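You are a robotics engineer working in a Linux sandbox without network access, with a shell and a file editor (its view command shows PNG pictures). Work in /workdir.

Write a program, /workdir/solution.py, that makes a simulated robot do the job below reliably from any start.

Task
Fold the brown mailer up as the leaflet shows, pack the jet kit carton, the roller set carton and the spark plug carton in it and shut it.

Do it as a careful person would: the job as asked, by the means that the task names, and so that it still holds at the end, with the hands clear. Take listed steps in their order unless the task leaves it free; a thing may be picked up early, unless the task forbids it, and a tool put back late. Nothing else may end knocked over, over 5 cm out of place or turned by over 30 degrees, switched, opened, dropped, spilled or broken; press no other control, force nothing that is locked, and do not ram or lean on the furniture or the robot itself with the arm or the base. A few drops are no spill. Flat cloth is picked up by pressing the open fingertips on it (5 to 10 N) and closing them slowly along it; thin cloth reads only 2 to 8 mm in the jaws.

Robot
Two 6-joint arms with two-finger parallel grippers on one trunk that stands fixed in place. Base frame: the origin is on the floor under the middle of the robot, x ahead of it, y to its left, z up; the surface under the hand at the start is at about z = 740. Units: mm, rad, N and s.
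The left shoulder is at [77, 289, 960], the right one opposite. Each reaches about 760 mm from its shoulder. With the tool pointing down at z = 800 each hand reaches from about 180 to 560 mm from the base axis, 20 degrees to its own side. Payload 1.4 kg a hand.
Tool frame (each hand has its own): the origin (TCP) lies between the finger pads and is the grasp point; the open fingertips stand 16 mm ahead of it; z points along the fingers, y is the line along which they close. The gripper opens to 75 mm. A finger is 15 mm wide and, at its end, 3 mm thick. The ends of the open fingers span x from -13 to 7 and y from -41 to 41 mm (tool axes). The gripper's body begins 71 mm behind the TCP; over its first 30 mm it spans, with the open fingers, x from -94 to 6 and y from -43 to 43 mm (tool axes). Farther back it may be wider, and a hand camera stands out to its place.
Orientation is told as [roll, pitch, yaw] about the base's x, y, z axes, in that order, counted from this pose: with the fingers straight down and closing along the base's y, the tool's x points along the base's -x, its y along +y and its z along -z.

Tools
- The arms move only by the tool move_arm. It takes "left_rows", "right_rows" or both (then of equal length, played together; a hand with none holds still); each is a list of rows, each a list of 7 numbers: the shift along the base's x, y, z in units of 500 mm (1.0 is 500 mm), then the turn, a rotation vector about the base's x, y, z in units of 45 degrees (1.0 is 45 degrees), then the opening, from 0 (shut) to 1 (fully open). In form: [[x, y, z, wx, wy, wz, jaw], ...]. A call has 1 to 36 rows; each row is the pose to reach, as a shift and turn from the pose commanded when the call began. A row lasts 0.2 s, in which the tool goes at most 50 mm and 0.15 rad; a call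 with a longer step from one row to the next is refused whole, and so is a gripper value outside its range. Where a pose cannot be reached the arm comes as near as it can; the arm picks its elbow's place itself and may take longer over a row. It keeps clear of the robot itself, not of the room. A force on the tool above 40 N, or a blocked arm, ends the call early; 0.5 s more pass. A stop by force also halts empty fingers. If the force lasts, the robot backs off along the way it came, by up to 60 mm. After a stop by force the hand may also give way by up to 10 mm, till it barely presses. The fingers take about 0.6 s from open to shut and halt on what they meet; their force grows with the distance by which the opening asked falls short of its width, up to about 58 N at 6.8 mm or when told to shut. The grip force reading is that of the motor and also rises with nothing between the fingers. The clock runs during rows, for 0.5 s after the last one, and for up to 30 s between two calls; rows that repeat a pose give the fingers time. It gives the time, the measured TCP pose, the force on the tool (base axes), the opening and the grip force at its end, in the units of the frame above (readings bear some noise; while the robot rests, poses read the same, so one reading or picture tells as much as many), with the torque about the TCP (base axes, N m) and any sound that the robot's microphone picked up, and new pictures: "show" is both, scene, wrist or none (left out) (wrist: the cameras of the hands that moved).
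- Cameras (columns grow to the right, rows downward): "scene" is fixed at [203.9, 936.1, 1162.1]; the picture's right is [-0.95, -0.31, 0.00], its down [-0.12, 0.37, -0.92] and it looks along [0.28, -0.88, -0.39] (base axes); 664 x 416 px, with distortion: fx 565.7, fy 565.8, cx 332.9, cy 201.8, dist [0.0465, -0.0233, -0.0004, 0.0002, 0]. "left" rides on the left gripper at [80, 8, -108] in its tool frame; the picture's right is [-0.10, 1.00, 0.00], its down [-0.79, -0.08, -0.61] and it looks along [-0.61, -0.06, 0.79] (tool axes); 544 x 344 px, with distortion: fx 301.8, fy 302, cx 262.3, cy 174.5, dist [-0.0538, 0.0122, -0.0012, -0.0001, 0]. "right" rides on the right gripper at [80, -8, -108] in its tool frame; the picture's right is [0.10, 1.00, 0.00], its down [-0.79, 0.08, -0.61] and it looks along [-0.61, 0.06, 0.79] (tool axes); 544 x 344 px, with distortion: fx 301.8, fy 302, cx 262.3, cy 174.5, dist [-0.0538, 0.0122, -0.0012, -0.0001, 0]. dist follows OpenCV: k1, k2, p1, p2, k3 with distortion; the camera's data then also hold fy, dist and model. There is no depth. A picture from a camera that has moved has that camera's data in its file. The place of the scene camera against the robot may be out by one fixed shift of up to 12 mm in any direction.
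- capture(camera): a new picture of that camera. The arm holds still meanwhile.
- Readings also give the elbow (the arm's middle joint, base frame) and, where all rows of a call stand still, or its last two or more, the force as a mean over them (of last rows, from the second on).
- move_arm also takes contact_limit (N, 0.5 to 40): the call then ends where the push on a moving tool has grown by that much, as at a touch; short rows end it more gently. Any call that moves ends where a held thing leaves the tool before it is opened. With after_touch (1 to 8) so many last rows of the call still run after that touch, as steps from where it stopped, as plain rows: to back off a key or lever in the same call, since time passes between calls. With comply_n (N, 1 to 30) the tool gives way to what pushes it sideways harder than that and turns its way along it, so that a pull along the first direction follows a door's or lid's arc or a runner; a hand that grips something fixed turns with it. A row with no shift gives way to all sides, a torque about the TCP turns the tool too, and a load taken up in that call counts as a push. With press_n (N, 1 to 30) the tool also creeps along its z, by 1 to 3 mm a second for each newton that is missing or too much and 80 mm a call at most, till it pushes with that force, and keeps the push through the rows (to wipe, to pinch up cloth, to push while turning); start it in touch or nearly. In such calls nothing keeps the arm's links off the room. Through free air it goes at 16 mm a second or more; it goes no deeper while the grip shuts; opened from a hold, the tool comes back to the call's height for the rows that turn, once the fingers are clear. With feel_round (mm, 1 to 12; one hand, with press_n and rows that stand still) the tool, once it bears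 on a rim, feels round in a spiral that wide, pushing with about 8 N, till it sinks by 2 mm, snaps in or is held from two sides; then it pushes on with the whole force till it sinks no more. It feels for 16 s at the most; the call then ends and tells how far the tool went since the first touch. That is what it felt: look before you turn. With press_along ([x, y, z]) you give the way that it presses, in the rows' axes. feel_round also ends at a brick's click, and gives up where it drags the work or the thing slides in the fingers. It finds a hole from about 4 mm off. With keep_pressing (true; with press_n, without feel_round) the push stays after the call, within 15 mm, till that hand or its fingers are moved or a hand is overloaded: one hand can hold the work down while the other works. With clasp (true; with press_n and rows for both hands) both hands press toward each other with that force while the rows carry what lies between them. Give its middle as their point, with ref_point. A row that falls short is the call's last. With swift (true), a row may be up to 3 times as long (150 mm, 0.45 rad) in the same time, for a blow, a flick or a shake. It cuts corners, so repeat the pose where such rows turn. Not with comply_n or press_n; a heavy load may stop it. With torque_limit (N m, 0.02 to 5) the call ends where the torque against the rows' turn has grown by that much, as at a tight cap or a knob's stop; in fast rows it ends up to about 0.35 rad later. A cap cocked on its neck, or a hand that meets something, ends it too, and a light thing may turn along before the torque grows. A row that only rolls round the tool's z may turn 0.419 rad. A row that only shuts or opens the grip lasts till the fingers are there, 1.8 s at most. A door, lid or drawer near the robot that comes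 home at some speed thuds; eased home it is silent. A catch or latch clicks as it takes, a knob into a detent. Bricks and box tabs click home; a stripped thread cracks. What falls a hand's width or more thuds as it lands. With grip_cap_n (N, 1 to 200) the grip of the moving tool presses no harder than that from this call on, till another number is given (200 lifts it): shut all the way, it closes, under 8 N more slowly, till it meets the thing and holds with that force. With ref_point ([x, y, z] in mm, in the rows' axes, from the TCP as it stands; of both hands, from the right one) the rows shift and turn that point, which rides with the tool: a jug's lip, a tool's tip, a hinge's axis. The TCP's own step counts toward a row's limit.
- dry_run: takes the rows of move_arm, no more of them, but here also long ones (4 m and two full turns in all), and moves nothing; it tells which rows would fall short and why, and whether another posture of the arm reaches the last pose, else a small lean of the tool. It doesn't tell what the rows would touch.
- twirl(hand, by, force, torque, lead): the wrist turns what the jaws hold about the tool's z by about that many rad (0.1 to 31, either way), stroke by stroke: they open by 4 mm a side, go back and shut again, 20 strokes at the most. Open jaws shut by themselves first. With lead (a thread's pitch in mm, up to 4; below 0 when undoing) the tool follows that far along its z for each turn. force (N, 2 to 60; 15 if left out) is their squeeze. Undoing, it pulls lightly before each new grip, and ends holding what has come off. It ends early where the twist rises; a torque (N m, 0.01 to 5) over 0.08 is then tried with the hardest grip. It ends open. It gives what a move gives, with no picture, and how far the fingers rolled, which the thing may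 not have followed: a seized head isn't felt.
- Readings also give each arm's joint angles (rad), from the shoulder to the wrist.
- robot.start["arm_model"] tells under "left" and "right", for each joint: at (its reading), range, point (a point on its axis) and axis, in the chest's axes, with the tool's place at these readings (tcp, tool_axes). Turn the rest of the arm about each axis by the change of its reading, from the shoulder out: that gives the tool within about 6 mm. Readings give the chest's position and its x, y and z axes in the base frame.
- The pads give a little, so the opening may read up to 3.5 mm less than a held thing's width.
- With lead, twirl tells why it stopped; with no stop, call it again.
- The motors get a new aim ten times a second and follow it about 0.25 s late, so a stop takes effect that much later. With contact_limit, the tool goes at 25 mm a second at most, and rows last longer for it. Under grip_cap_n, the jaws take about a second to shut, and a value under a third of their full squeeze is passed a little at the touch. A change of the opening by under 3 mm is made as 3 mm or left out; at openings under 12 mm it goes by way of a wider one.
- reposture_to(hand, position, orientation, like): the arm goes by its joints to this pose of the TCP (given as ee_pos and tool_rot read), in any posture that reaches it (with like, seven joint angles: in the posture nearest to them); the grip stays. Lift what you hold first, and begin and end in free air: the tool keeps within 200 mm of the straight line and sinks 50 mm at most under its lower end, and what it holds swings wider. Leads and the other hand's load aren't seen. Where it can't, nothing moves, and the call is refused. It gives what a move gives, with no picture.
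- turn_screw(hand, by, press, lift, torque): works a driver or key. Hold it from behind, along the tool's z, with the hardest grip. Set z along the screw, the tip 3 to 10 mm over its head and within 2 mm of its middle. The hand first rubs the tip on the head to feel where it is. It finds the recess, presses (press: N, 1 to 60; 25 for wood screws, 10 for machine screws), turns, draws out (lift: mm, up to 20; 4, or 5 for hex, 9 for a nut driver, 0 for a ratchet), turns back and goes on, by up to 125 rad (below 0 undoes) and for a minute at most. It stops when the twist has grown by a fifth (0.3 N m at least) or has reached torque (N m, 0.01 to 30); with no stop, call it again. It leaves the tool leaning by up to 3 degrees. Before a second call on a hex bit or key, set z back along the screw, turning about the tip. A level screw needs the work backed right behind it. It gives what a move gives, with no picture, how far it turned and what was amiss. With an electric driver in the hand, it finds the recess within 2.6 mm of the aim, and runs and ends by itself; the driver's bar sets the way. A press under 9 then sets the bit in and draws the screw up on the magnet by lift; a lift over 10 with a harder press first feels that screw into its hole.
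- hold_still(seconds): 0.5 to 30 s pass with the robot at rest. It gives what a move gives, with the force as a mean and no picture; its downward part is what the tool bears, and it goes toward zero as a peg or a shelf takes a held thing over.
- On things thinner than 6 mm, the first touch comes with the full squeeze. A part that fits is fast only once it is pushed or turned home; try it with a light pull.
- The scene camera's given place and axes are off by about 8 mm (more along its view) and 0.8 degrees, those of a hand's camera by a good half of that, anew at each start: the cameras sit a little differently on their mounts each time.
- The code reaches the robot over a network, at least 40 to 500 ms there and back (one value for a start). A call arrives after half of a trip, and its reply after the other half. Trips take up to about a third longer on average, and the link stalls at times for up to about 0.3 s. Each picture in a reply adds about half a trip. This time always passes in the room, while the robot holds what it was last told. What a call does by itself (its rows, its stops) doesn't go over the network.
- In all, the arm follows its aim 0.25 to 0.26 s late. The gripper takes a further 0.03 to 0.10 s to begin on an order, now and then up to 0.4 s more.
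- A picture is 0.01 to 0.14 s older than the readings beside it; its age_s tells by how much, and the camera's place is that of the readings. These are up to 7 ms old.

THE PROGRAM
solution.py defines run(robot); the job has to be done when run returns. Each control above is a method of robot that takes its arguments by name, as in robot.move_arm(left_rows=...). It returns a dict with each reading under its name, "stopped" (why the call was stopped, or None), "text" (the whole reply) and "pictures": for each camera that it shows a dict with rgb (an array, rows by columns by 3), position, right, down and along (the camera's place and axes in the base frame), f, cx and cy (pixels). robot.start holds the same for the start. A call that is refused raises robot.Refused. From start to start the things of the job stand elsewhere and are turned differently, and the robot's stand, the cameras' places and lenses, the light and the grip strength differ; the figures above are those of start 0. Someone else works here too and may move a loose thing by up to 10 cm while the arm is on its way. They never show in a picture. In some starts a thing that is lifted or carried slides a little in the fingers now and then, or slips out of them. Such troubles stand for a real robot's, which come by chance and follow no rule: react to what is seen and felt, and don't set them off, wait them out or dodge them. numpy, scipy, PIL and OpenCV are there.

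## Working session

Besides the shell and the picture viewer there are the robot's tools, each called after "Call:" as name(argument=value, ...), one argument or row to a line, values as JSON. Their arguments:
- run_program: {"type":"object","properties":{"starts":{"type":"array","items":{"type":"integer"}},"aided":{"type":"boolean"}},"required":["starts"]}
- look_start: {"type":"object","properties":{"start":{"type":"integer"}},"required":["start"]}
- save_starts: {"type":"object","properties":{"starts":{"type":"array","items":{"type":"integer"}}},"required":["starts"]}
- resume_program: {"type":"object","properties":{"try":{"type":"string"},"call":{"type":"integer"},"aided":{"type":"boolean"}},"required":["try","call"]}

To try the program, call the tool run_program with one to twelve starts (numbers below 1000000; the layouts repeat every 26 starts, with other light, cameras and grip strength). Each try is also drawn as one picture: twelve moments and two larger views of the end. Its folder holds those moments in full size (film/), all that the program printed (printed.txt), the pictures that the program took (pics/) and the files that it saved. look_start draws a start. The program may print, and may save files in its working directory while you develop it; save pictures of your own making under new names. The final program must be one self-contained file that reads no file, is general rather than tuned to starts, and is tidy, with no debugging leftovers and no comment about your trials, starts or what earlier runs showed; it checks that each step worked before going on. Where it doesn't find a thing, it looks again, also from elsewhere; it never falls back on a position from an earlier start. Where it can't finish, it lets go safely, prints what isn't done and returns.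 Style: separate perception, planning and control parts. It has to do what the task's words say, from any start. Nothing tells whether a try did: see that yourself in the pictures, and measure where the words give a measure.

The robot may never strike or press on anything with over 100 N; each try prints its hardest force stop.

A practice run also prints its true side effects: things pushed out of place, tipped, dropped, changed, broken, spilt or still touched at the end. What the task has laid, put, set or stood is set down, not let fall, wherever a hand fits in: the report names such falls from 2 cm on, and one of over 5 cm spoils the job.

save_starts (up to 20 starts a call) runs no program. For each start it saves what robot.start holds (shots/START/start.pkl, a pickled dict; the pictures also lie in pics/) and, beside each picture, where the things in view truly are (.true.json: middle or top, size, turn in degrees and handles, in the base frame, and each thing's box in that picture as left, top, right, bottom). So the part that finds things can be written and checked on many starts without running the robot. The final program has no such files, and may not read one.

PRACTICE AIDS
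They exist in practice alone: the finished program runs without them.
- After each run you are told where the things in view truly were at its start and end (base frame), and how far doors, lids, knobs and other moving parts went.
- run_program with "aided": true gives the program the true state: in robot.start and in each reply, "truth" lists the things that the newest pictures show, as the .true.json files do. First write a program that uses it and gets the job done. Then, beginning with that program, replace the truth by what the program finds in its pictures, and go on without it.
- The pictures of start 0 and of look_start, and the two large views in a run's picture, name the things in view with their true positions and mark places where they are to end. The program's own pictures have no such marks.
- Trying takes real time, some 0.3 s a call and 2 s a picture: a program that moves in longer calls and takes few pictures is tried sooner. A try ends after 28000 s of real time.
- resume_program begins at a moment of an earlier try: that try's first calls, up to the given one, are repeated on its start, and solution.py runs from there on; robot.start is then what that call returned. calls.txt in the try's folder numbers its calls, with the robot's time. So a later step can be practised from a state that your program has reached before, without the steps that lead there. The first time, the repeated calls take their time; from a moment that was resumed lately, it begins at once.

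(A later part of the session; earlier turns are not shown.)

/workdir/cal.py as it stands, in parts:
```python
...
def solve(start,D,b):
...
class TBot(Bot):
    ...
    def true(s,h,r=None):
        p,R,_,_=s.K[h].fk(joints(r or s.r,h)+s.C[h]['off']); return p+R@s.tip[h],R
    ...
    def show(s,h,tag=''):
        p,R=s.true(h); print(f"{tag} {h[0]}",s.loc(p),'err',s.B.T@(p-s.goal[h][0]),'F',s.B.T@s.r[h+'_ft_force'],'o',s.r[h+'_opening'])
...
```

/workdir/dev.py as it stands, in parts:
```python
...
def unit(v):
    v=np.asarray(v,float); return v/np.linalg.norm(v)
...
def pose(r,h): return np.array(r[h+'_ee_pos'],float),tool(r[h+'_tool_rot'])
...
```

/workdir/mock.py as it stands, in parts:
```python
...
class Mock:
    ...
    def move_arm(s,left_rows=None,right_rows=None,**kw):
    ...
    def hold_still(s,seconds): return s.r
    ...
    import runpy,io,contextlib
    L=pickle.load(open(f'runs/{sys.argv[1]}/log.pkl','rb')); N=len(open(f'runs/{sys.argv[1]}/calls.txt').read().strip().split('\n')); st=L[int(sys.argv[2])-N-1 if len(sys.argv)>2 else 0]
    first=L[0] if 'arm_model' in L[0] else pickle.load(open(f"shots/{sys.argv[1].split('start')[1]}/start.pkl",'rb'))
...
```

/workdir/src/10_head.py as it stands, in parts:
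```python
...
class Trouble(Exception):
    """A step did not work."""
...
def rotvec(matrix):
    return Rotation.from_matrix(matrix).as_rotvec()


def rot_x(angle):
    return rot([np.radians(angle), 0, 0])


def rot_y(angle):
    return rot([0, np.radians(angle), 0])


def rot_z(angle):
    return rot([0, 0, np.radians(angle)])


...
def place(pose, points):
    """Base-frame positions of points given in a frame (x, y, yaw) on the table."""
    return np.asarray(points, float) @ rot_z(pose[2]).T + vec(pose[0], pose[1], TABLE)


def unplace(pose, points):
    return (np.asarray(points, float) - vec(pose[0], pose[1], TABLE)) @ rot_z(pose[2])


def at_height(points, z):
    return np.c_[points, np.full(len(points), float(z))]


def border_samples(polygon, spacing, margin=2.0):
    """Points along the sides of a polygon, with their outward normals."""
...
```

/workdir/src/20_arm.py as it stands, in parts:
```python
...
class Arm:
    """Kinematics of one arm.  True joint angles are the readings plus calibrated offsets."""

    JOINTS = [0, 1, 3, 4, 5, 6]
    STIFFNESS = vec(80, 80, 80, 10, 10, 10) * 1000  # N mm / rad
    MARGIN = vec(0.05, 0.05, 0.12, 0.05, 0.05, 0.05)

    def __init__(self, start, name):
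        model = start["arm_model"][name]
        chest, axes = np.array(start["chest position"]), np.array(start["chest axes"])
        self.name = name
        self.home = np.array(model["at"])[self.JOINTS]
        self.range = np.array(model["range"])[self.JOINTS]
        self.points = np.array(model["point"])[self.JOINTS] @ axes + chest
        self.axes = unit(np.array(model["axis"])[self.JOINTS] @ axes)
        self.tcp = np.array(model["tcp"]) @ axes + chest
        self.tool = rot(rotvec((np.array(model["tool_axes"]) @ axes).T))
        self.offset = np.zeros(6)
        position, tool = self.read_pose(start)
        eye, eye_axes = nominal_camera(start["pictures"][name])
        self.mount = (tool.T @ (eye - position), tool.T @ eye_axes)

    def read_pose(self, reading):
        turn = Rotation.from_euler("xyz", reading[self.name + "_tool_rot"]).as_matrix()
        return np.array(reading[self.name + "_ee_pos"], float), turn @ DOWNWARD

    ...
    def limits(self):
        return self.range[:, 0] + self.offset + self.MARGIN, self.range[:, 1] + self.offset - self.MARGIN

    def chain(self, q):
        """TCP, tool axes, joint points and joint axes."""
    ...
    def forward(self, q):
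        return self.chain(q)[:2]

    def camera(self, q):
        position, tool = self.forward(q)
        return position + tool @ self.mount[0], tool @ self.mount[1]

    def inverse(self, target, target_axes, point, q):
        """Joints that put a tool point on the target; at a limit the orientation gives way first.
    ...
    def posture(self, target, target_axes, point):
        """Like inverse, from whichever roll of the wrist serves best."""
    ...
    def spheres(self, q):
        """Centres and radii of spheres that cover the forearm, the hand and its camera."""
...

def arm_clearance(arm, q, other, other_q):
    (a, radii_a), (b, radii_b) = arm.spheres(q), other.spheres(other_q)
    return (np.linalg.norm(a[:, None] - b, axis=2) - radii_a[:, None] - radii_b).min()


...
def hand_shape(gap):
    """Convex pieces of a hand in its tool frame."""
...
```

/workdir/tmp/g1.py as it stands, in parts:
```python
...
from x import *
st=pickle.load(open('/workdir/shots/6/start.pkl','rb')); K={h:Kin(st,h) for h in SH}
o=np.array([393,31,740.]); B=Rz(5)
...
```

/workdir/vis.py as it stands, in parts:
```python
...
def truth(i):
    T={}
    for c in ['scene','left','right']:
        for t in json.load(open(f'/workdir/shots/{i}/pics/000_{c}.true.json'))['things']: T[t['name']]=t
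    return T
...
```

```bash
cd /workdir && python3 - <<'E'
import re
s=open('src/20_arm.py').read()
s=s.replace("    MARGIN = vec(0.05, 0.05, 0.12, 0.05, 0.05, 0.05)\n","    MARGIN = vec(0.05, 0.05, 0.42, 0.05, 0.05, 0.05), 0.05  # the elbow stays short of straight\n")
s=s.replace("""        return self.range[:, 0] + self.offset + self.MARGIN, self.range[:, 1] + self.offset - self.MARGIN""","""        low, high = self.range.T + self.offset
        return low + self.MARGIN[0], high - self.MARGIN[1]""")
open('src/20_arm.py','w').write(s)
E
cat > src/25_things.py <<'E'
def mirrored(half):
    """A polygon from its half with v > 0."""
    half = np.array(half, float)
    return np.vstack([half, half[::-1] * [1, -1]])


CARD = 3.0
OUTLINE = mirrored([
    (-124.2, 3.9), (-126.4, 7.3), (-129.8, 9.5), (-133.7, 10.3), (-133.7, 100), (-132, 100), (-129.8, 131.8),
    (-116, 156.8), (-68.4, 156.8), (-65, 151.7), (-62.5, 152), (-63, 176.3), (-59, 176.3), (-55.9, 253),
    (-44, 253.2), (-43, 255.3), (-21, 255.3), (-20, 253.1), (20, 253.1), (21, 255.3), (43, 255.3), (44, 253.2),
    (55.9, 253), (59, 176.3), (63, 176.3), (62.5, 152), (65, 151.7), (68.4, 156.8), (116, 156.8), (129.8, 131.8),
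    (132, 100), (137.5, 100), (143.1, 115.4), (154, 129.7), (169, 143.3), (186.8, 155.5), (224.5, 155.5),
    (246.7, 94), (254, 92), (254, 87.7), (301.3, 87.2), (311.1, 83.1), (317.7, 76.3), (320.5, 66.9)])

Panel = namedtuple("Panel", "parent pivot outward shape")


def mailer_panels():
    """The panels of the flat blank, parents first.  Each hinges at its pivot, across its outward way."""
    panels = {
        "base": Panel(None, (0, 0), (1, 0), mirrored([(-61.5, 103.3), (61.5, 103.3)])),
        "front wall": Panel("base", (-61.5, 0), (-1, 0), mirrored([(-133.7, 100), (-61.5, 100)])),
        "back wall": Panel("base", (61.5, 0), (1, 0), mirrored([(61.5, 100), (134.7, 100)])),
        "lid": Panel("back wall", (134.7, 0), (1, 0), mirrored([(134.7, 92.3), (254.2, 92.3)])),
        "tuck": Panel("lid", (254.2, 0), (1, 0),
                      mirrored([(254.2, 87.5), (301.3, 87.2), (314, 80), (320.5, 66.9)]))}
    ear = np.array([(65, 100), (132, 100), (129.8, 131.8), (116, 156.8), (68.4, 156.8), (65, 151.7)])
    wing = [(137.5, 92.3), (246.7, 92.3), (224.5, 155.5), (186.8, 155.5), (169, 143.3), (154, 129.7),
            (143.1, 115.4)]
    for side, s in SIGN.items():
        for name, parent, shape in (
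                ("front ear", "front wall", ear * [-1, 1]),
                ("back ear", "back wall", ear),
                ("outer wall", "base", [(-63, 103.3), (63, 103.3), (63, 176.3), (-63, 176.3)]),
                ("wall top", side + " outer wall", [(-59, 176.3), (59, 176.3), (59, 183.1), (-59, 183.1)]),
                ("inner wall", side + " wall top", [(-59, 183.1), (59, 183.1), (55.9, 253.5), (-55.9, 253.5)]),
                ("wing", "lid", wing)):
            shape = np.array(shape, float) * [1, s]
            panels[f"{side} {name}"] = Panel(parent, (0, shape[0, 1]), (0, s), shape)
    return panels


PANELS = mailer_panels()


class Mailer:
    """Where the mailer is, how far it tips back about its rear crease, and how far each panel is folded."""

    def __init__(self, pose):
        self.pose = np.array(pose, float)
        self.angle = dict.fromkeys(PANELS, 0.0)
        self.tilt = 0.0

    def frames(self):
        """Per panel, the turn and shift that take its flat coordinates to the base frame."""
        turn = rot_z(self.pose[2]) @ rot_y(self.tilt)
        rear = vec(61.5, 0, CARD / 2)
        frames = {"base": (turn, place(self.pose, rear) - turn @ rear)}
        for name, panel in list(PANELS.items())[1:]:
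            pivot = vec(*panel.pivot, CARD / 2)
            fold = rot(vec(panel.outward[1], -panel.outward[0], 0) * np.radians(self.angle[name]))
            turn, shift = frames[panel.parent]
            frames[name] = (turn @ fold, shift + turn @ (pivot - fold @ pivot))
        return frames


E
cat > src/30_view.py <<'E'
# ======================================================================================================
# Perception
# ======================================================================================================

def nominal_camera(picture):
    axes = np.array([picture["right"], picture["down"], picture["along"]]).T
    return np.array(picture["position"], float), rot(rotvec(axes))


class View:
    """A picture and the place of its camera."""

    def __init__(self, camera, picture, eye, axes, joints=None):
        self.camera, self.eye, self.axes, self.joints = camera, eye, axes, joints
        self.rgb = picture["rgb"]
        self.size = np.array(self.rgb.shape[1::-1])
        self.focal = vec(picture["f"], picture.get("fy", picture["f"]))
        self.centre = vec(picture["cx"], picture["cy"])
        self.distortion = np.array(picture.get("dist", np.zeros(5)), float)
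        self.hidden = np.zeros(self.rgb.shape[:2], np.uint8)

    def project(self, points, eye=None, axes=None):
        """Pixels of base-frame points, and whether they lie in the picture."""
        if eye is None:
            eye, axes = self.eye, self.axes
        local = (points - eye) @ axes
        depth = np.maximum(local[..., 2], 5.0)
        x, y = local[..., 0] / depth, local[..., 1] / depth
        k1, k2, p1, p2, _ = self.distortion
        r = np.minimum(x * x + y * y, 2.5)
        scale = 1 + k1 * r + k2 * r * r + 2 * np.clip(p1 * y + p2 * x, -0.01, 0.01)
        pixels = np.stack([x * scale + p2 * r, y * scale + p1 * r], -1) * self.focal + self.centre
        return pixels, (depth > 20) & (pixels > 3).all(-1) & (pixels < self.size - 4).all(-1)

    def on_plane(self, pixels, z):
        """Where the rays through pixels meet the level z."""
        matrix = np.array([[self.focal[0], 0, self.centre[0]], [0, self.focal[1], self.centre[1]], [0, 0, 1]])
        flat = cv2.undistortPoints(np.array(pixels, float).reshape(-1, 1, 2), matrix, self.distortion)[:, 0]
        rays = at_height(flat, 1) @ self.axes.T
        return self.eye + rays * ((z - self.eye[2]) / np.minimum(rays[:, 2:], -1e-3))

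    def log_colour(self, blur):
        return np.log(cv2.GaussianBlur(self.rgb.astype(np.float32), (0, 0), blur) + 10)

    def hide(self, pieces):
        """Marks the pixels that convex pieces of the robot cover."""
        for piece in pieces:
            if ((piece - self.eye) @ self.axes[:, 2]).min() > 8:
                hull = cv2.convexHull(np.clip(self.project(piece)[0], -4000, 4000).astype(np.int32))
                cv2.fillConvexPoly(self.hidden, hull, 1)
                cv2.polylines(self.hidden, [hull], True, 1, 9)


def pick(image, pixels):
    """Interpolated values of an image at an array of pixels."""
    flat = pixels.reshape(-1, 2).astype(np.float32)
    padded = np.resize(flat, (len(flat) // 256 + 1, 256, 2)) if len(flat) else np.zeros((1, 1, 2), np.float32)
    values = cv2.remap(image, padded, None, cv2.INTER_LINEAR, borderMode=cv2.BORDER_REPLICATE)
    return values.reshape((-1,) + image.shape[2:])[:len(flat)].reshape(pixels.shape[:-1] + image.shape[2:])


def table_grid(centre, reach, cell, z=TABLE):
    steps = np.arange(-reach, reach, cell)
    x, y = np.meshgrid(centre[0] + steps, centre[1] + steps, indexing="ij")
    return np.dstack([x, y, np.full_like(x, z)])


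def search_blank(views, centre, reach, yaws, cell):
    """The pose at which the blank's outline best covers the brown pixels, and the area that agrees."""
    half = int(350 / cell)
    grid = table_grid(centre, reach + (half + 1.0) * cell, cell, TABLE + CARD)
    votes = np.zeros(grid.shape[:2], np.float32)
    for view in views:
        colour = view.log_colour(1.2)
        brown = (colour[..., 0] - colour[..., 2] > 0.24) & (colour[..., 0] - colour[..., 1] > 0.06)
        vote = np.where(brown, 1, -1) * (brown | (colour.max(2) > 4.4)) * (view.hidden == 0)
        pixels, seen = view.project(grid)
        votes += pick(vote.astype(np.float32), pixels) * seen
    best = (None, -np.inf)
    for yaw in yaws:
        inside = np.zeros((2 * half + 1,) * 2, np.uint8)
        corners = OUTLINE @ rot_z(yaw)[:2, :2].T
        cv2.fillPoly(inside, [np.round(corners[:, ::-1] / cell + half).astype(np.int32)], 1)
        template = 2 * inside.astype(np.float32) - cv2.dilate(inside, np.ones((9, 9)))
        _, score, _, (column, row) = cv2.minMaxLoc(cv2.matchTemplate(votes, template, cv2.TM_CCORR))
        if score * cell ** 2 > best[1]:
            best = (vec(*grid[row + half, column + half, :2], yaw), score * cell ** 2)
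    return best


def image_normals(view, points, tangents, outward, eye=None, axes=None):
    """Pixels of edge points, whether they are in the picture, and the edges' outward normals there."""
    pixels, seen = view.project(np.stack([points, points + tangents, points + outward]), eye, axes)
    along = pixels[1] - pixels[0]
    normals = unit(along[:, ::-1] * [1, -1])
    normals *= np.where(((pixels[2] - pixels[0]) * normals).sum(1) < 0, -1, 1)[:, None]
    return pixels[0], seen[0] & (pick(view.hidden, pixels[0]) == 0), normals


def strongest(profiles, offsets):
    """Per row, the interpolated offset and the height of the highest peak (zero if it lies at an end)."""
    rows = np.arange(len(profiles))
    k = np.clip(profiles.argmax(1), 1, profiles.shape[1] - 2)
    before, peak, after = (profiles[rows, k + d] for d in (-1, 0, 1))
    shift = np.clip(0.5 * (before - after) / np.minimum(before - 2 * peak + after, -1e-6), -1, 1)
    return offsets[k] + shift * (offsets[1] - offsets[0]), peak * (peak >= np.maximum(before, after))


Sighting = namedtuple("Sighting", "view eye axes weight count")


def sight_blank(view, pose, reaches):
    """Fits the camera's place in the flat blank's frame to the blank's outline; None if it does not fit."""
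    flat, normals = border_samples(OUTLINE, 4.0)
    points, outward = at_height(flat, CARD), at_height(normals, 0)
    warmth = cv2.GaussianBlur(view.rgb[..., 0].astype(np.float32) - view.rgb[..., 2], (0, 0), 0.7)
    eye, axes = first_eye, first_axes = unplace(pose, view.eye), rot_z(-pose[2]) @ view.axes
    prior = np.diag(1 / vec(30, 30, 30, 0.15, 0.15, 0.15) ** 2)
    nudges = np.diag([1e-2] * 3 + [1e-4] * 3)
    for reach in reaches:
        pixels, seen, across = image_normals(view, points, np.cross(outward, UP), outward, eye, axes)
        offsets = np.arange(-reach - 1.5, reach + 1.51, 0.5)
        profiles = pick(warmth, pixels[:, None] + offsets[:, None] * across[:, None])
        shift, contrast = strongest(profiles[:, :-4] - profiles[:, 4:], offsets[2:-2])
        use = seen & (contrast > 10)
        if use.sum() < 60:
            return None
        edges = pixels + shift[:, None] * across

        def misses(change):
            moved = view.project(points[use], eye + change[:3], rot(change[3:]) @ axes)[0]
            return ((moved - edges[use]) * across[use]).sum(1)

        scale = max(0.35, reach / 5)
        for _ in range(4):
            miss = misses(np.zeros(6))
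            jacobian = np.array([(misses(nudge) - miss) / nudge.sum() for nudge in nudges]).T
            weights = 1 / (2 * scale * (1 + (miss / scale) ** 2)) ** 2
            information = jacobian.T @ (weights[:, None] * jacobian)
            pull = prior @ np.r_[eye - first_eye, rotvec(axes @ first_axes.T)]
            change = -np.linalg.solve(information + prior, jacobian.T @ (weights * miss) + pull)
            eye, axes = eye + change[:3], rot(change[3:]) @ axes
    count = (np.abs(miss) < 1).sum()
    if count < max(60, 0.55 * seen.sum()):
        return None
    spread = 4 * np.linalg.inv(information + prior) + np.diag([0.7 ** 2] * 3 + [0.003 ** 2] * 3)
    return Sighting(view, eye, axes, np.linalg.cholesky(np.linalg.inv(spread)).T, count)


def calibrate(arms, sightings, pose):
    """Fits the joints' offsets, the hand cameras' mounts and the flat blank's pose to the sightings."""
    spread = np.tile([4.0] * 3 + [0.5] * 3 + [1.5] * 3 + [3.0] * 3, 2)

    def misses(x):
        for arm, part in zip(arms.values(), np.split(x[3:], 2)):
            arm.mount = (arm.nominal_mount[0] + part[:3], rot(np.radians(part[3:6])) @ arm.nominal_mount[1])
            arm.offset = np.radians(part[6:])
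        rows = []
        for sighting in sightings:
            arm = arms[sighting.view.camera]
            eye, axes = arm.camera(sighting.view.joints + arm.offset)
            miss = sighting.weight @ np.r_[unplace(x, eye) - sighting.eye,
                                           rotvec(rot_z(-x[2]) @ axes @ sighting.axes.T)]
            rows.append(miss / (1 + miss @ miss / 25) ** 0.25)
        return np.r_[np.ravel(rows), x[3:] / spread]

    x = least_squares(misses, np.r_[pose, np.zeros(24)], ftol=1e-4).x
    return x[:3], np.median(np.abs(misses(x)[:-24]))


E
sed -i 's/        self.mount = (tool.T @ (eye - position), tool.T @ eye_axes)/        self.mount = self.nominal_mount = (tool.T @ (eye - position), tool.T @ eye_axes)/' src/20_arm.py
cat > src/60_control.py <<'E'
# ======================================================================================================
# Control
# ======================================================================================================

Way = namedtuple("Way", "at axes gap push", defaults=[(0.0, 0.0, 0.0)])
Way.__doc__ = "A pose of a hand's working point, the gap of its jaws and the force that it is to exert."
FINGERTIP = vec(0, 0, 16)


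class Hand:
    """What one arm was last told."""

    def __init__(self, arm, reading):
        self.arm = arm
        self.point = FINGERTIP
        self.commanded = arm.read_pose(reading)
        self.aim = arm.joints(reading) - arm.offset
        self.goal = self.way_at(self.aim + arm.offset, min(reading[arm.name + "_opening"], FULL_GAP))

    def way_at(self, q, gap):
        position, tool = self.arm.forward(q)
        return Way(position + tool @ self.point, tool, gap, np.zeros(3))

    def use(self, point):
        self.goal = self.goal._replace(at=self.goal.at + self.goal.axes @ (point - self.point))
        self.point = point

    def follow(self, ways, step):
        """Joint aims along straight lines; the soft joints are wound up to give the push."""
        rows = []
        q = self.aim + self.arm.offset
        for way in ways:
            last, self.goal = self.goal, way
            shift, turn, gain = way.at - last.at, rotvec(way.axes @ last.axes.T), way.push - last.push
            lengths = np.linalg.norm([shift / step, turn / 0.12, gain / 3.0], axis=1)
            count = max(1, int(np.ceil(lengths.max())))
            for share in np.arange(1, count + 1) / count:
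                at = last.at + share * shift
                q, self.miss = self.arm.inverse(at, rot(share * turn) @ last.axes, self.point, q)
                _, _, points, axes = self.arm.chain(q)
                windup = np.cross(axes, at - points) @ (last.push + share * gain) / Arm.STIFFNESS
                rows.append((q - self.arm.offset + windup, way.gap))
        self.aim = q - self.arm.offset
        return rows

    def swing(self, q, gap):
        """Joint aims along a straight line in joint space."""
        target = q - self.arm.offset
        count = max(1, int(np.ceil(np.abs(target - self.aim).max() / 0.09)))
        rows = [(aim, gap) for aim in np.linspace(self.aim, target, count + 1)[1:]]
        self.aim, self.goal = target, self.way_at(q, gap)
        return rows

    def pose_for(self, aim):
        return self.arm.forward(np.clip(aim, self.arm.range[:, 0] + 0.02, self.arm.range[:, 1] - 0.02))


class Motion:
    """Moves the true fingertips of both hands."""

    def __init__(self, robot):
        self.robot = robot
        self.reading = robot.start
        self.arms = {name: Arm(robot.start, name) for name in HANDS}
        self.hands = {name: Hand(self.arms[name], robot.start) for name in HANDS}
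        self.sounds = ""

    def joints(self, name):
        return self.arms[name].joints(self.reading)

    def opening(self, name):
        return self.reading[name + "_opening"]

    def where(self, name):
        return self.hands[name].way_at(self.joints(name), self.opening(name))

    def move(self, ways, step=35.0):
        self.play({name: self.hands[name].follow(ways[name], step) for name in ways if ways[name]})

    def swing(self, joints, gap=None):
        self.play({name: self.hands[name].swing(q, self.hands[name].goal.gap if gap is None else gap)
                   for name, q in joints.items()})

    def pause(self, seconds):
        self.reading = self.robot.hold_still(seconds=seconds)

    def play(self, plans):
        """Runs joint aims of one or both hands together, and goes on where a fold gives way in the jaws."""
        for name, rows in plans.items():
            self.hands[name].last_row = rows[-1]
        length = max(map(len, plans.values()))
        queue = [{name: (*self.hands[name].pose_for(rows[min(i, len(rows) - 1)][0]),
                         rows[min(i, len(rows) - 1)][1]) for name, rows in plans.items()} for i in range(length)]
        for _ in range(40):
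            queue = self.subdivide(queue)
            done = self.send(queue[:36])
            stop = self.reading["stopped"]
            if stop and "left the tool" not in stop:
                self.accept_pose()
                raise Trouble(stop)
            queue = queue[done:]
            if stop:
                resting = {name: (*hand.pose_for(hand.last_row[0]), hand.last_row[1])
                           for name, hand in self.hands.items()}
                queue = [{**resting, **row} for row in queue or [{}]]
            if not queue:
                return
        raise Trouble("the arms keep stopping")

    def subdivide(self, queue):
        """Splits rows that are longer than the robot allows."""
        rows = []
        last = {name: self.hands[name].commanded for name in queue[0]}
        for row in queue:
            steps = {name: (row[name][0] - last[name][0], rotvec(row[name][1] @ last[name][1].T)) for name in row}
            count = 1 + int(max(max(np.linalg.norm(shift) / 48, np.linalg.norm(turn) / 0.145)
                                for shift, turn in steps.values()))
            for share in np.arange(1, count + 1) / count:
                rows.append({name: (last[name][0] + share * shift, rot(share * turn) @ last[name][1], row[name][2])
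                             for name, (shift, turn) in steps.items()})
            last = row
        return rows

    def send(self, rows):
        """One call of the robot; returns how many rows it ran."""
        arguments = {}
        for name in rows[0]:
            position, tool = self.hands[name].commanded
            arguments[name + "_rows"] = [
                np.r_[(row[name][0] - position) / 500, rotvec(row[name][1] @ tool.T) / (np.pi / 4),
                      np.clip(row[name][2] / FULL_GAP, 0, 1)].tolist() for row in rows]
        self.reading = reading = self.robot.move_arm(**arguments)
        self.sounds += str(reading.get("heard") or "")
        for name, hand in self.hands.items():
            if reading["stopped"] or self.fell_short(name, len(rows)):
                hand.commanded = hand.arm.read_pose(reading)
            elif name in rows[0]:
                hand.commanded = rows[-1][name][:2]
        row = re.search(r"row (\d+)", reading["stopped"] or "")
        return int(row.group(1)) if row else len(rows)

    def fell_short(self, name, row):
        return name + " hand out of reach" in self.reading["text"]

    def accept_pose(self):
        """Takes the present pose of both hands as their goal."""
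        for name, hand in self.hands.items():
            hand.aim = self.joints(name) - hand.arm.offset
            hand.goal = hand.way_at(self.joints(name), hand.goal.gap)
            hand.last_row = (hand.aim, hand.goal.gap)


E
python3 - <<'E'
import pickle,glob,sys
sys.path.insert(0,'/workdir')
from dev import *
n=0
for f in sorted(glob.glob('/workdir/runs/*/log.pkl')):
    L=pickle.load(open(f,'rb'))
    for r in L:
        for l in r.get('text','').split('\n'):
            if 'reach' in l and n<14: n+=1; print(f[14:17],l[:330])
E
```

```text
003 left hand out of reach, approached as far as the arm can: row 2 (row 2: joint 4 at its end (1 is at the shoulder); short by 26.0 mm and 0.052 rad)
003 left hand out of reach, approached as far as the arm can: row 3 (row 3: joint 4 at its end (1 is at the shoulder); short by 12.0 mm and 0.052 rad)
003 left hand out of reach, approached as far as the arm can: row 7 (row 7: joint 4 at its end (1 is at the shoulder); short by 20.0 mm and 0.07 rad)
004 left hand out of reach, approached as far as the arm can: row 8 (row 8: the arm would meet the robot's body; short by 13.0 mm and 0.052 rad)
004 right hand out of reach, approached as far as the arm can: row 11 (row 11: the arm would meet the robot's body; short by 11.0 mm and 0.105 rad)
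004 right hand out of reach, approached as far as the arm can: row 9 (row 9: the arm would meet the robot's body; short by 3.0 mm and 0.017 rad)
007 right hand out of reach, approached as far as the arm can: row 10 (row 10: the arm would meet the robot's body; short by 7.0 mm and 0.052 rad)
007 right hand out of reach, approached as far as the arm can: row 6 (row 6: the arm would meet the robot's body; short by 12.0 mm and 0.0 rad)
007 right hand out of reach, approached as far as the arm can: row 1 (row 1: the arm would meet the robot's body; short by 4.0 mm and 0.0 rad)
007 right hand out of reach, approached as far as the arm can: row 2 (row 2: the arm would meet the robot's body; short by 6.0 mm and 0.0 rad)
023 right hand out of reach, approached as far as the arm can: row 3 (row 3: the arm would meet the other arm; short by 6.0 mm and 0.017 rad)
023 right hand out of reach, approached as far as the arm can: row 1 (row 1: the arm would meet the other arm; short by 22.0 mm and 0.087 rad)
023 right hand out of reach, approached as far as the arm can: row 1 (row 1: the arm would meet the other arm; short by 25.0 mm and 0.087 rad)
023 right hand out of reach, approached as far as the arm can: row 1 (row 1: the arm would meet the other arm; short by 25.0 mm and 0.087 rad)
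```

```bash
cd /workdir && head -3 runs/004_start3/calls.txt && cat > build.py <<'E'
import glob
open('main.py','w').write(''.join(open(f).read() for f in sorted(glob.glob('src/*.py'))).rstrip()+'\n')
E
python3 build.py && python3 - <<'E'
import pickle,glob,sys
from main import *
np.set_printoptions(precision=2,suppress=True,linewidth=200)
st=pickle.load(open('shots/6/start.pkl','rb')); A={h:Arm(st,h) for h in HANDS}
for f in sorted(glob.glob('runs/00[347]*/log.pkl')):
    L=pickle.load(open(f,'rb')); C=open(f.replace('log.pkl','calls.txt')).read().strip().split('\n')
    for i,r in enumerate(L):
        for l in r.get('text','').split('\n'):
            if 'reach' in l:
                h=l.split()[0]; c,rad=A[h].spheres(A[h].joints(r)); d=np.hypot(np.maximum(c[:,0]-135,0),np.maximum(c[:,2]-893,0))-rad; k=d.argmin()
                print(f[5:8],l[55:130],'|',C[i-len(L)][:50],'|',np.linalg.norm(r['cmd'][h][0]-r[h+'_ee_pos']).round(),k,c[k].round(),d[k].round(),c[c[:8,0].argmin()].round())
E
```

```text
1 3.4 s move_arm
2 5.3 s move_arm
3 9.4 s move_arm
003 n: row 2 (row 2: joint 4 at its end (1 is at the shoulder); short by 26.0 m | 2 3.2 s move_arm | 27.0 0 [324.  80. 984.] 168.0 [ 251.   81. 1113.]
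003 n: row 3 (row 3: joint 4 at its end (1 is at the shoulder); short by 12.0 m | 4 6.0 s move_arm | 77.0 0 [358.  50. 910.] 182.0 [ 297.   65. 1044.]
003 n: row 7 (row 7: joint 4 at its end (1 is at the shoulder); short by 20.0 m | 21 33.6 s move_arm | 24.0 0 [327.  68. 977.] 168.0 [ 255.   72. 1107.]
004 n: row 8 (row 8: the arm would meet the robot's body; short by 13.0 mm and  | 16 51.7 s move_arm | 15.0 3 [ 201. -143.  905.] 13.0 [ 201. -143.  905.]
004 an: row 11 (row 11: the arm would meet the robot's body; short by 11.0 mm a | 45 138.9 s move_arm | 25.0 3 [214. -17. 909.] 26.0 [ 189.  -36. 1013.]
004 an: row 9 (row 9: the arm would meet the robot's body; short by 3.0 mm and  | 44 158.8 s move_arm | 17.0 3 [206.  86. 911.] 18.0 [ 181.   55. 1012.]
007 an: row 10 (row 10: the arm would meet the robot's body; short by 7.0 mm an | 1 2.6 s move_arm | 67.0 7 [147. -82. 916.] -2.0 [147. -82. 916.]
007 an: row 6 (row 6: the arm would meet the robot's body; short by 12.0 mm and | 2 4.7 s move_arm | 58.0 7 [136. -64. 878.] -27.0 [136. -64. 878.]
007 an: row 1 (row 1: the arm would meet the robot's body; short by 4.0 mm and  | 3 5.5 s move_arm | 27.0 7 [136. -64. 878.] -27.0 [136. -64. 878.]
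007 an: row 2 (row 2: the arm would meet the robot's body; short by 6.0 mm and  | 13 19.3 s move_arm | 14.0 2 [187.  49. 892.] -3.0 [112.  51. 969.]
```

```bash
cd /workdir && python3 - <<'E'
s=open('src/60_control.py').read()
s=s.replace('''    def fell_short(self, name, row):
        return name + " hand out of reach" in self.reading["text"]
''','''    def fell_short(self, name, row):
        return re.search(rf"{name} hand out of reach[^(\\n]*\\b{row}\\b", self.reading["text"])
''')
s=s.replace('''min(reading[arm.name + "_opening"], FULL_GAP))
''','''min(reading[arm.name + "_opening"], FULL_GAP))
        self.last_row = (self.aim, self.goal.gap)
''')
open('src/60_control.py','w').write(s)
s=open('src/20_arm.py').read()
s=s.replace('''

def arm_clearance(''','''
    def trunk_clearance(self, q):
        centres, radii = self.spheres(q)
        beyond = np.abs(centres) - vec(135, 370, 893)
        return (np.linalg.norm(np.maximum(beyond, 0), axis=1) - radii).min()

    def lowest(self, q):
        centres, radii = self.spheres(q)
        return (centres[:, 2] - radii).min() - TABLE


def arm_clearance(''')
open('src/20_arm.py','w').write(s)
E
cat > src/50_plan.py <<'E'
# ======================================================================================================
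# Planning
# ======================================================================================================

SIGHT_LINE = unit(vec(0, -0.25, 1))  # in camera axes: the middle of the part that the fingers leave free


def aim_camera(arm, eye, target):
    """Joints that bring a hand's camera near eye and let it look at target."""
    def misses(q):
        position, axes = arm.camera(q)
        return np.r_[position - eye, 600 * (axes @ SIGHT_LINE - unit(target - position)),
                     60 * (arm.forward(q)[1][:, 2] + UP), 10 * q[5], 5 * min(arm.trunk_clearance(q) - 50, 0)]

    low, high = arm.limits()
    seed = arm.posture(eye + vec(80, 0, -124), DOWNWARD, FINGERTIP)[0]
    return least_squares(misses, np.clip(seed, low + 0.06, high - 0.06), bounds=(low + 0.05, high - 0.05),
                         ftol=1e-3).x


def parked(arm):
    return arm.posture(vec(300, 300 * SIGN[arm.name], 990), DOWNWARD, FINGERTIP)[0]


def calibration_tour(arm, other, pose, count):
    """Postures, as different as can be, from which a hand's camera sees the flat blank."""
    random = np.random.default_rng(count)
    low, high = arm.limits()
    middle, other_q = place(pose, vec(20, 50 * SIGN[arm.name], CARD)), parked(other)

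    def free(q):
        return (arm.trunk_clearance(q) > 50 and arm.lowest(q) > 50 and arm_clearance(arm, q, other, other_q) > 40
                and np.linalg.norm(arm.spheres(q)[0][:8, :2] - middle[:2], axis=1).max() < 260)

    candidates = []
    for _ in range(20000):
        tip = middle + random.uniform([-170, -170, 70], [120, 170, 220])
        heading = np.degrees(np.arctan2(*(tip - arm.points[0])[1::-1]))
        pitch, roll, spin = random.uniform([-55, -40, -95], [25, 40, 95])
        axes = rot_z(heading) @ rot_y(pitch) @ rot_x(roll) @ rot_z(spin) @ DOWNWARD
        eye, line = tip + axes @ (arm.mount[0] - FINGERTIP), axes @ arm.mount[1] @ SIGHT_LINE
        if (line[2] > -0.7 or eye[2] < TABLE + 170
                or np.linalg.norm(eye + line * (middle[2] - eye[2]) / line[2] - middle) > 110):
            continue
        q, miss = arm.posture(tip, axes, FINGERTIP)
        if miss < 0.5 and min((q - low).min(), (high - q).min()) > 0.08 and free(q):
            candidates.append(q)
            if len(candidates) == 4 * count:
                break
    chosen = [parked(arm)]
    while candidates and len(chosen) <= count:
        spacing = [np.linalg.norm(np.array(chosen) - q, axis=1).min() for q in candidates]
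        chosen.append(candidates.pop(int(np.argmax(spacing))))
    tour = [chosen.pop(0)]
    while chosen:
        q = chosen.pop(int(np.argmin([np.abs(q - tour[-1]).max() for q in chosen])))
        if all(free(between) for end in (tour[-1], tour[0]) for between in np.linspace(end, q, 6)[3:]):
            tour.append(q)
    return tour[1:]


E
cat > src/70_look.py <<'E'
# ======================================================================================================
# Skills
# ======================================================================================================

class Scout:
    """Takes the pictures and keeps what they show."""

    def __init__(self, motion):
        self.motion, self.arms = motion, motion.arms
        self.scene_camera = nominal_camera(motion.robot.start["pictures"]["scene"])
        self.mailer = None

    def make_view(self, camera, picture):
        joints = {name: self.motion.joints(name) for name in HANDS}
        if camera == "scene":
            view = View(camera, picture, *self.scene_camera)
        else:
            arm = self.arms[camera]
            view = View(camera, picture, *arm.camera(joints[camera]), joints[camera] - arm.offset)
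        for name, arm in self.arms.items():
            position, tool = arm.forward(joints[name])
            view.hide([piece @ tool.T + position for piece in hand_shape(self.motion.opening(name))])
        return view

    def capture(self, camera):
        return self.make_view(camera, self.motion.robot.capture(camera=camera)["pictures"][camera])

    def park(self):
        self.motion.swing({name: parked(arm) for name, arm in self.arms.items()}, FULL_GAP)

    def survey(self):
        """Finds the flat blank and calibrates arms and cameras on it."""
        views = [self.make_view(*item) for item in self.motion.robot.start["pictures"].items()]
        self.park()
        views += [self.capture(camera) for camera in (*HANDS, "scene")]
        pose, area = search_blank(views, (400, 0), 400, np.arange(-180, 180, 4), 8.0)
        if area < 30000:
            raise Trouble("the mailer is not to be seen")
        shots = []
        for name, arm in self.arms.items():
            for q in calibration_tour(arm, self.arms[OTHER[name]], pose, 12):
                self.motion.swing({name: q})
                shots.append(self.capture(name))
            self.motion.swing({name: parked(arm)})
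        guesses = [search_blank([view], pose, 70, pose[2] + np.arange(-15, 16, 3), 6.0)[0] for view in shots]
        for reaches in ((18, 12, 8, 5, 3, 2), (6, 3, 2)):
            sightings = [s for s in map(sight_blank, shots, guesses, [reaches] * len(shots)) if s]
            pose, miss = calibrate(self.arms, sightings, pose)
            print("cal", len(shots), len(sightings), round(miss, 2), pose.round(1))
            guesses = [pose] * len(shots)
            for view in shots:
                arm = self.arms[view.camera]
                view.eye, view.axes = arm.camera(view.joints + arm.offset)
        self.motion.accept_pose()
        self.mailer = Mailer(pose)
        guess = search_blank(views[-1:], pose, 90, pose[2] + np.arange(-6, 7, 3), 6.0)[0]
        sighting = sight_blank(views[-1], guess, (10, 6, 4, 3, 2))
        if sighting:
            self.scene_camera = place(pose, sighting.eye), rot_z(pose[2]) @ sighting.axes
        print("scene", sighting and (self.scene_camera[0] - views[-1].eye).round())
        for target, eye in (((300, 100, 0), (40, 130, 330)), ((120, 380, 0), (-30, 230, 330)),
                            ((-80, 380, 0), (-110, 230, 330))):
            self.motion.swing({name: aim_camera(arm, *place(pose, np.array([eye, target]) * [1, SIGN[name], 1]))
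                               for name, arm in self.arms.items()})
            views = [self.capture(name) for name in HANDS]


E
cat > harness.py <<'E'
"""dev wrapper: logging of calls, views and truth"""
import sys,pickle,time,traceback,resource,os
os.environ['OPENBLAS_NUM_THREADS']='1'
import numpy as np, main as M
np.set_printoptions(precision=1,suppress=True,linewidth=200)
class Spy:
    def __init__(s,robot):
        s.robot=robot; s.start=robot.start; s.Refused=robot.Refused; s.calls=0; s.truth={}; s.said=0; s.last=robot.start; s.note(robot.start)
    def note(s,r):
        for t in r.get('truth',[]): s.truth[t['name'].replace('brown mailer ','').replace('lid wing','wing').replace(' flap','')]=dict(t,call=s.calls)
    def __getattr__(s,n):
        def f(**k):
            r=getattr(s.robot,n)(**k); s.calls+=1; s.note(r); s.last=r
            for l in r['text'].split('\n'):
                if n=='move_arm' and l and not l.startswith(('left_','right_','chest','time','left joints','right joints')) and 'left the tool' not in l:
                    s.said+=1
                    if s.said<9: print(' >',s.calls,l.replace('approached as far as the arm can','')[:110])
            return r
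        return f
LOG=dict(moves=[],views=[])
def patch(cls,name):
    def deco(f):
        old=getattr(cls,name); setattr(cls,name,lambda *a,**k:f(old,*a,**k))
    return deco
@patch(M.Motion,'play')
def _(old,s,plans):
    try: old(s,plans)
    finally: LOG['moves'].append(dict(call=s.robot.calls,plans={h:np.array([np.r_[a,g] for a,g in r],'f4') for h,r in plans.items()},r={k:v for k,v in s.reading.items() if k not in('pictures','text')},text=s.reading['text'][-200:],goal={h:tuple(s.hands[h].goal) for h in M.HANDS},true={h:tuple(s.where(h)) for h in M.HANDS}))
@patch(M.Scout,'capture')
def _(old,s,cam):
    v=old(s,cam); spy=s.motion.robot; pic=dict(spy.last['pictures'][cam]); pic['rgb']=M.cv2.imencode('.png',pic['rgb'])[1]
    with open('views.pkl','ab') as f: pickle.dump(dict(call=spy.calls,cam=cam,pic=pic,eye=v.eye,axes=v.axes,joints=v.joints,hidden=M.cv2.imencode('.png',v.hidden)[1],truth=dict(spy.truth),tag=getattr(s,'tag',''),q={h:s.motion.joints(h) for h in M.HANDS}),f)
    return v
def guard(robot,f):
    spy=Spy(robot)
    try: f(spy)
    except Exception: print(traceback.format_exc()[-500:])
    pickle.dump(LOG,open('log.pkl','wb'))
    print('t',spy.last.get('time'),'calls',spy.calls,'cpu',round(time.process_time()),'MB',resource.getrusage(0).ru_maxrss//1024)
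E
cat > solution.py <<'E'
import sys; sys.path.insert(0,'/workdir')
from harness import *
def job(robot):
    s=M.Scout(M.Motion(robot)); s.survey(); LOG['arms']=s.arms; LOG['pose']=s.mailer.pose; LOG['scene']=s.scene_camera
def run(robot): guard(robot,job)
E
cat > mock.py <<'E'
"""kinematics-only stand-in that draws a flat blank: python3 mock.py START"""
import sys,pickle,os,io,contextlib,runpy,json
from main import *
import main as M
class Mock:
    class Refused(Exception): pass
    def __init__(s,n):
        s.start=pickle.load(open(f'shots/{n}/start.pkl','rb')); s.r=dict(s.start); s.A={h:Arm(s.start,h) for h in HANDS}; s.c={h:a.read_pose(s.start) for h,a in s.A.items()}; s.n=0
        for a in s.A.values(): a.MARGIN=(0,0)
        s.T={t['name']:t for c in('scene','left','right') for t in json.load(open(f'shots/{n}/pics/000_{c}.true.json'))['things']}
        m=s.T['brown mailer']; s.pose=vec(*m['centre'][:2],m['yaw']+90); s.start['truth']=s.r['truth']=list(s.T.values())
    def move_arm(s,left_rows=None,right_rows=None,**kw):
        r=dict(s.r); r['text']=''; r['stopped']=None; s.n+=1
        assert not(left_rows and right_rows) or len(left_rows)==len(right_rows)
        for h,rows in(('left',left_rows),('right',right_rows)):
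            if not rows: continue
            assert 1<=len(rows)<=36
            p0,Q0=s.c[h]; q=s.A[h].joints(r); pp,RR=p0,Q0
            for w in rows:
                p=p0+500*np.array(w[:3]); R=rot(np.array(w[3:6])*np.pi/4)@Q0
                assert np.linalg.norm(p-pp)<=50 and np.linalg.norm(rotvec(R@RR.T))<=.15 and 0<=w[6]<=1
                q,e=s.A[h].inverse(p,R,np.zeros(3),q); pp,RR=p,R
                if e>3: r['text']+=f'{h} MOCK out of reach {e:.0f} {q}\n'
            s.c[h]=(p,R); r[h+'_ee_pos']=p; r[h+'_tool_rot']=Rotation.from_matrix(R@DOWNWARD).as_euler('xyz')
            r[h+'_joint angles']=np.insert(q,2,0); r[h+'_opening']=75*w[6]
        r['time']+=.8+.2*len(left_rows or right_rows); s.r=r; return r
    def capture(s,camera):
        p=dict(s.start['pictures'][camera])
        if camera!='scene':
            v=View(camera,p,*s.A[camera].camera(s.A[camera].joints(s.r))); im=np.full_like(p['rgb'],110)
            P=np.vstack([np.linspace(a,b,8) for a,b in zip(OUTLINE,np.roll(OUTLINE,-1,0))])
            cv2.fillPoly(im,[(np.clip(v.project(place(s.pose,at_height(P,3)))[0],-3000,3000)*16).astype('i4')],(170,140,100),cv2.LINE_AA,4); p['rgb']=im
        return dict(s.r,pictures={camera:p})
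    def hold_still(s,seconds): s.r['time']+=seconds; return s.r
if __name__=='__main__':
    m=Mock(sys.argv[1]); os.chdir('tmp'); runpy.run_path('../solution.py')['run'](m); os.system('rm -f views.pkl')
E
python3 build.py && for i in 6 10 23; do python3 mock.py $i; done
```

```text
cal 17 17 0.2 [372.6  85.2  -8.1]
cal 17 17 0.2 [372.6  85.2  -8.1]
scene [-8. -5. -3.]
t 65.8 calls 49 cpu 3 MB 127
cal 11 11 0.24 [ 468.9 -240.   -84. ]
cal 11 11 0.24 [ 468.9 -240.   -84. ]
scene [ 2. 10.  3.]
t 49.60000000000001 calls 37 cpu 54 MB 123
cal 13 13 0.17 [266.6 151.5  42.2]
cal 13 13 0.17 [266.6 151.5  42.2]
scene [  2.  -3. -18.]
t 61.60000000000001 calls 41 cpu 3 MB 124
```

```bash
cd /workdir && python3 - <<'E'
s=open('src/50_plan.py').read()
a=s.index("    def free(q):"); 
s=s[:a]+'''    rest = parked(arm)

    def free(start, end):
        return all(arm.trunk_clearance(q) > 45 and arm.lowest(q) > 40 and arm_clearance(arm, q, other, other_q) > 30
                   for q in np.linspace(start, end, 6)[1:])

    candidates = []
    for _ in range(20000):
        tip = middle + random.uniform([-220, -220, 70], [120, 220, 220])
        heading = np.degrees(np.arctan2(*(tip - arm.points[0])[1::-1]))
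        pitch, roll, spin = random.uniform([-55, -40, -95], [25, 40, 95])
        axes = rot_z(heading) @ rot_y(pitch) @ rot_x(roll) @ rot_z(spin) @ DOWNWARD
        eye, line = tip + axes @ (arm.mount[0] - FINGERTIP), axes @ arm.mount[1] @ SIGHT_LINE
        wrist = tip + axes @ vec(-44, 0, -230)
        if (line[2] > -0.65 or eye[2] < TABLE + 170 or np.linalg.norm(wrist - arm.points[1]) > 520
                or np.linalg.norm(eye + line * (middle[2] - eye[2]) / line[2] - middle) > 110
                or SIGN[arm.name] * (wrist - middle)[1] > 200 and abs(wrist[1]) > 330):
            continue
        q, miss = arm.posture(tip, axes, FINGERTIP)
        if miss < 0.5 and min((q - low).min(), (high - q).min()) > 0.05 and free(rest, q):
            candidates.append(q)
            if len(candidates) == 4 * count:
                break
    chosen = [rest]
    while candidates and len(chosen) <= count:
        spacing = [np.linalg.norm(np.array(chosen) - q, axis=1).min() for q in candidates]
        chosen.append(candidates.pop(int(np.argmax(spacing))))
    tour = [chosen.pop(0)]
    while chosen:
        q = chosen.pop(int(np.argmin([np.abs(q - tour[-1]).max() for q in chosen])))
        tour += [q] if free(tour[-1], q) else [rest, q]
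    return tour[1:] + [rest]


'''
s=s.replace('''    middle, other_q = place(pose, vec(20, 50 * SIGN[arm.name], CARD)), parked(other)

    rest = parked(arm)
''','''    middle = place(pose, vec(20, 50 * SIGN[arm.name], CARD))
    rest, other_q = parked(arm), parked(other)
''')
open('src/50_plan.py','w').write(s)
s=open('src/70_look.py').read()
s=s.replace("            self.motion.swing({name: parked(arm)})\n","")
open('src/70_look.py','w').write(s)
E
python3 build.py && for i in 6 10 23; do python3 mock.py $i; done
```

```text
cal 28 28 0.26 [372.   84.9  -8. ]
cal 28 28 0.26 [372.   84.9  -8. ]
scene [-9. -6. -3.]
t 89.20000000000002 calls 69 cpu 4 MB 135
cal 26 26 0.19 [ 469.  -239.8  -84. ]
cal 26 26 0.19 [ 469.  -239.8  -84. ]
scene [ 2. 10.  3.]
t 86.20000000000002 calls 65 cpu 4 MB 134
cal 27 27 0.26 [266.4 151.2  42. ]
cal 27 27 0.25 [266.5 151.2  42. ]
scene [  1.  -4. -18.]
t 94.0 calls 67 cpu 4 MB 135
```

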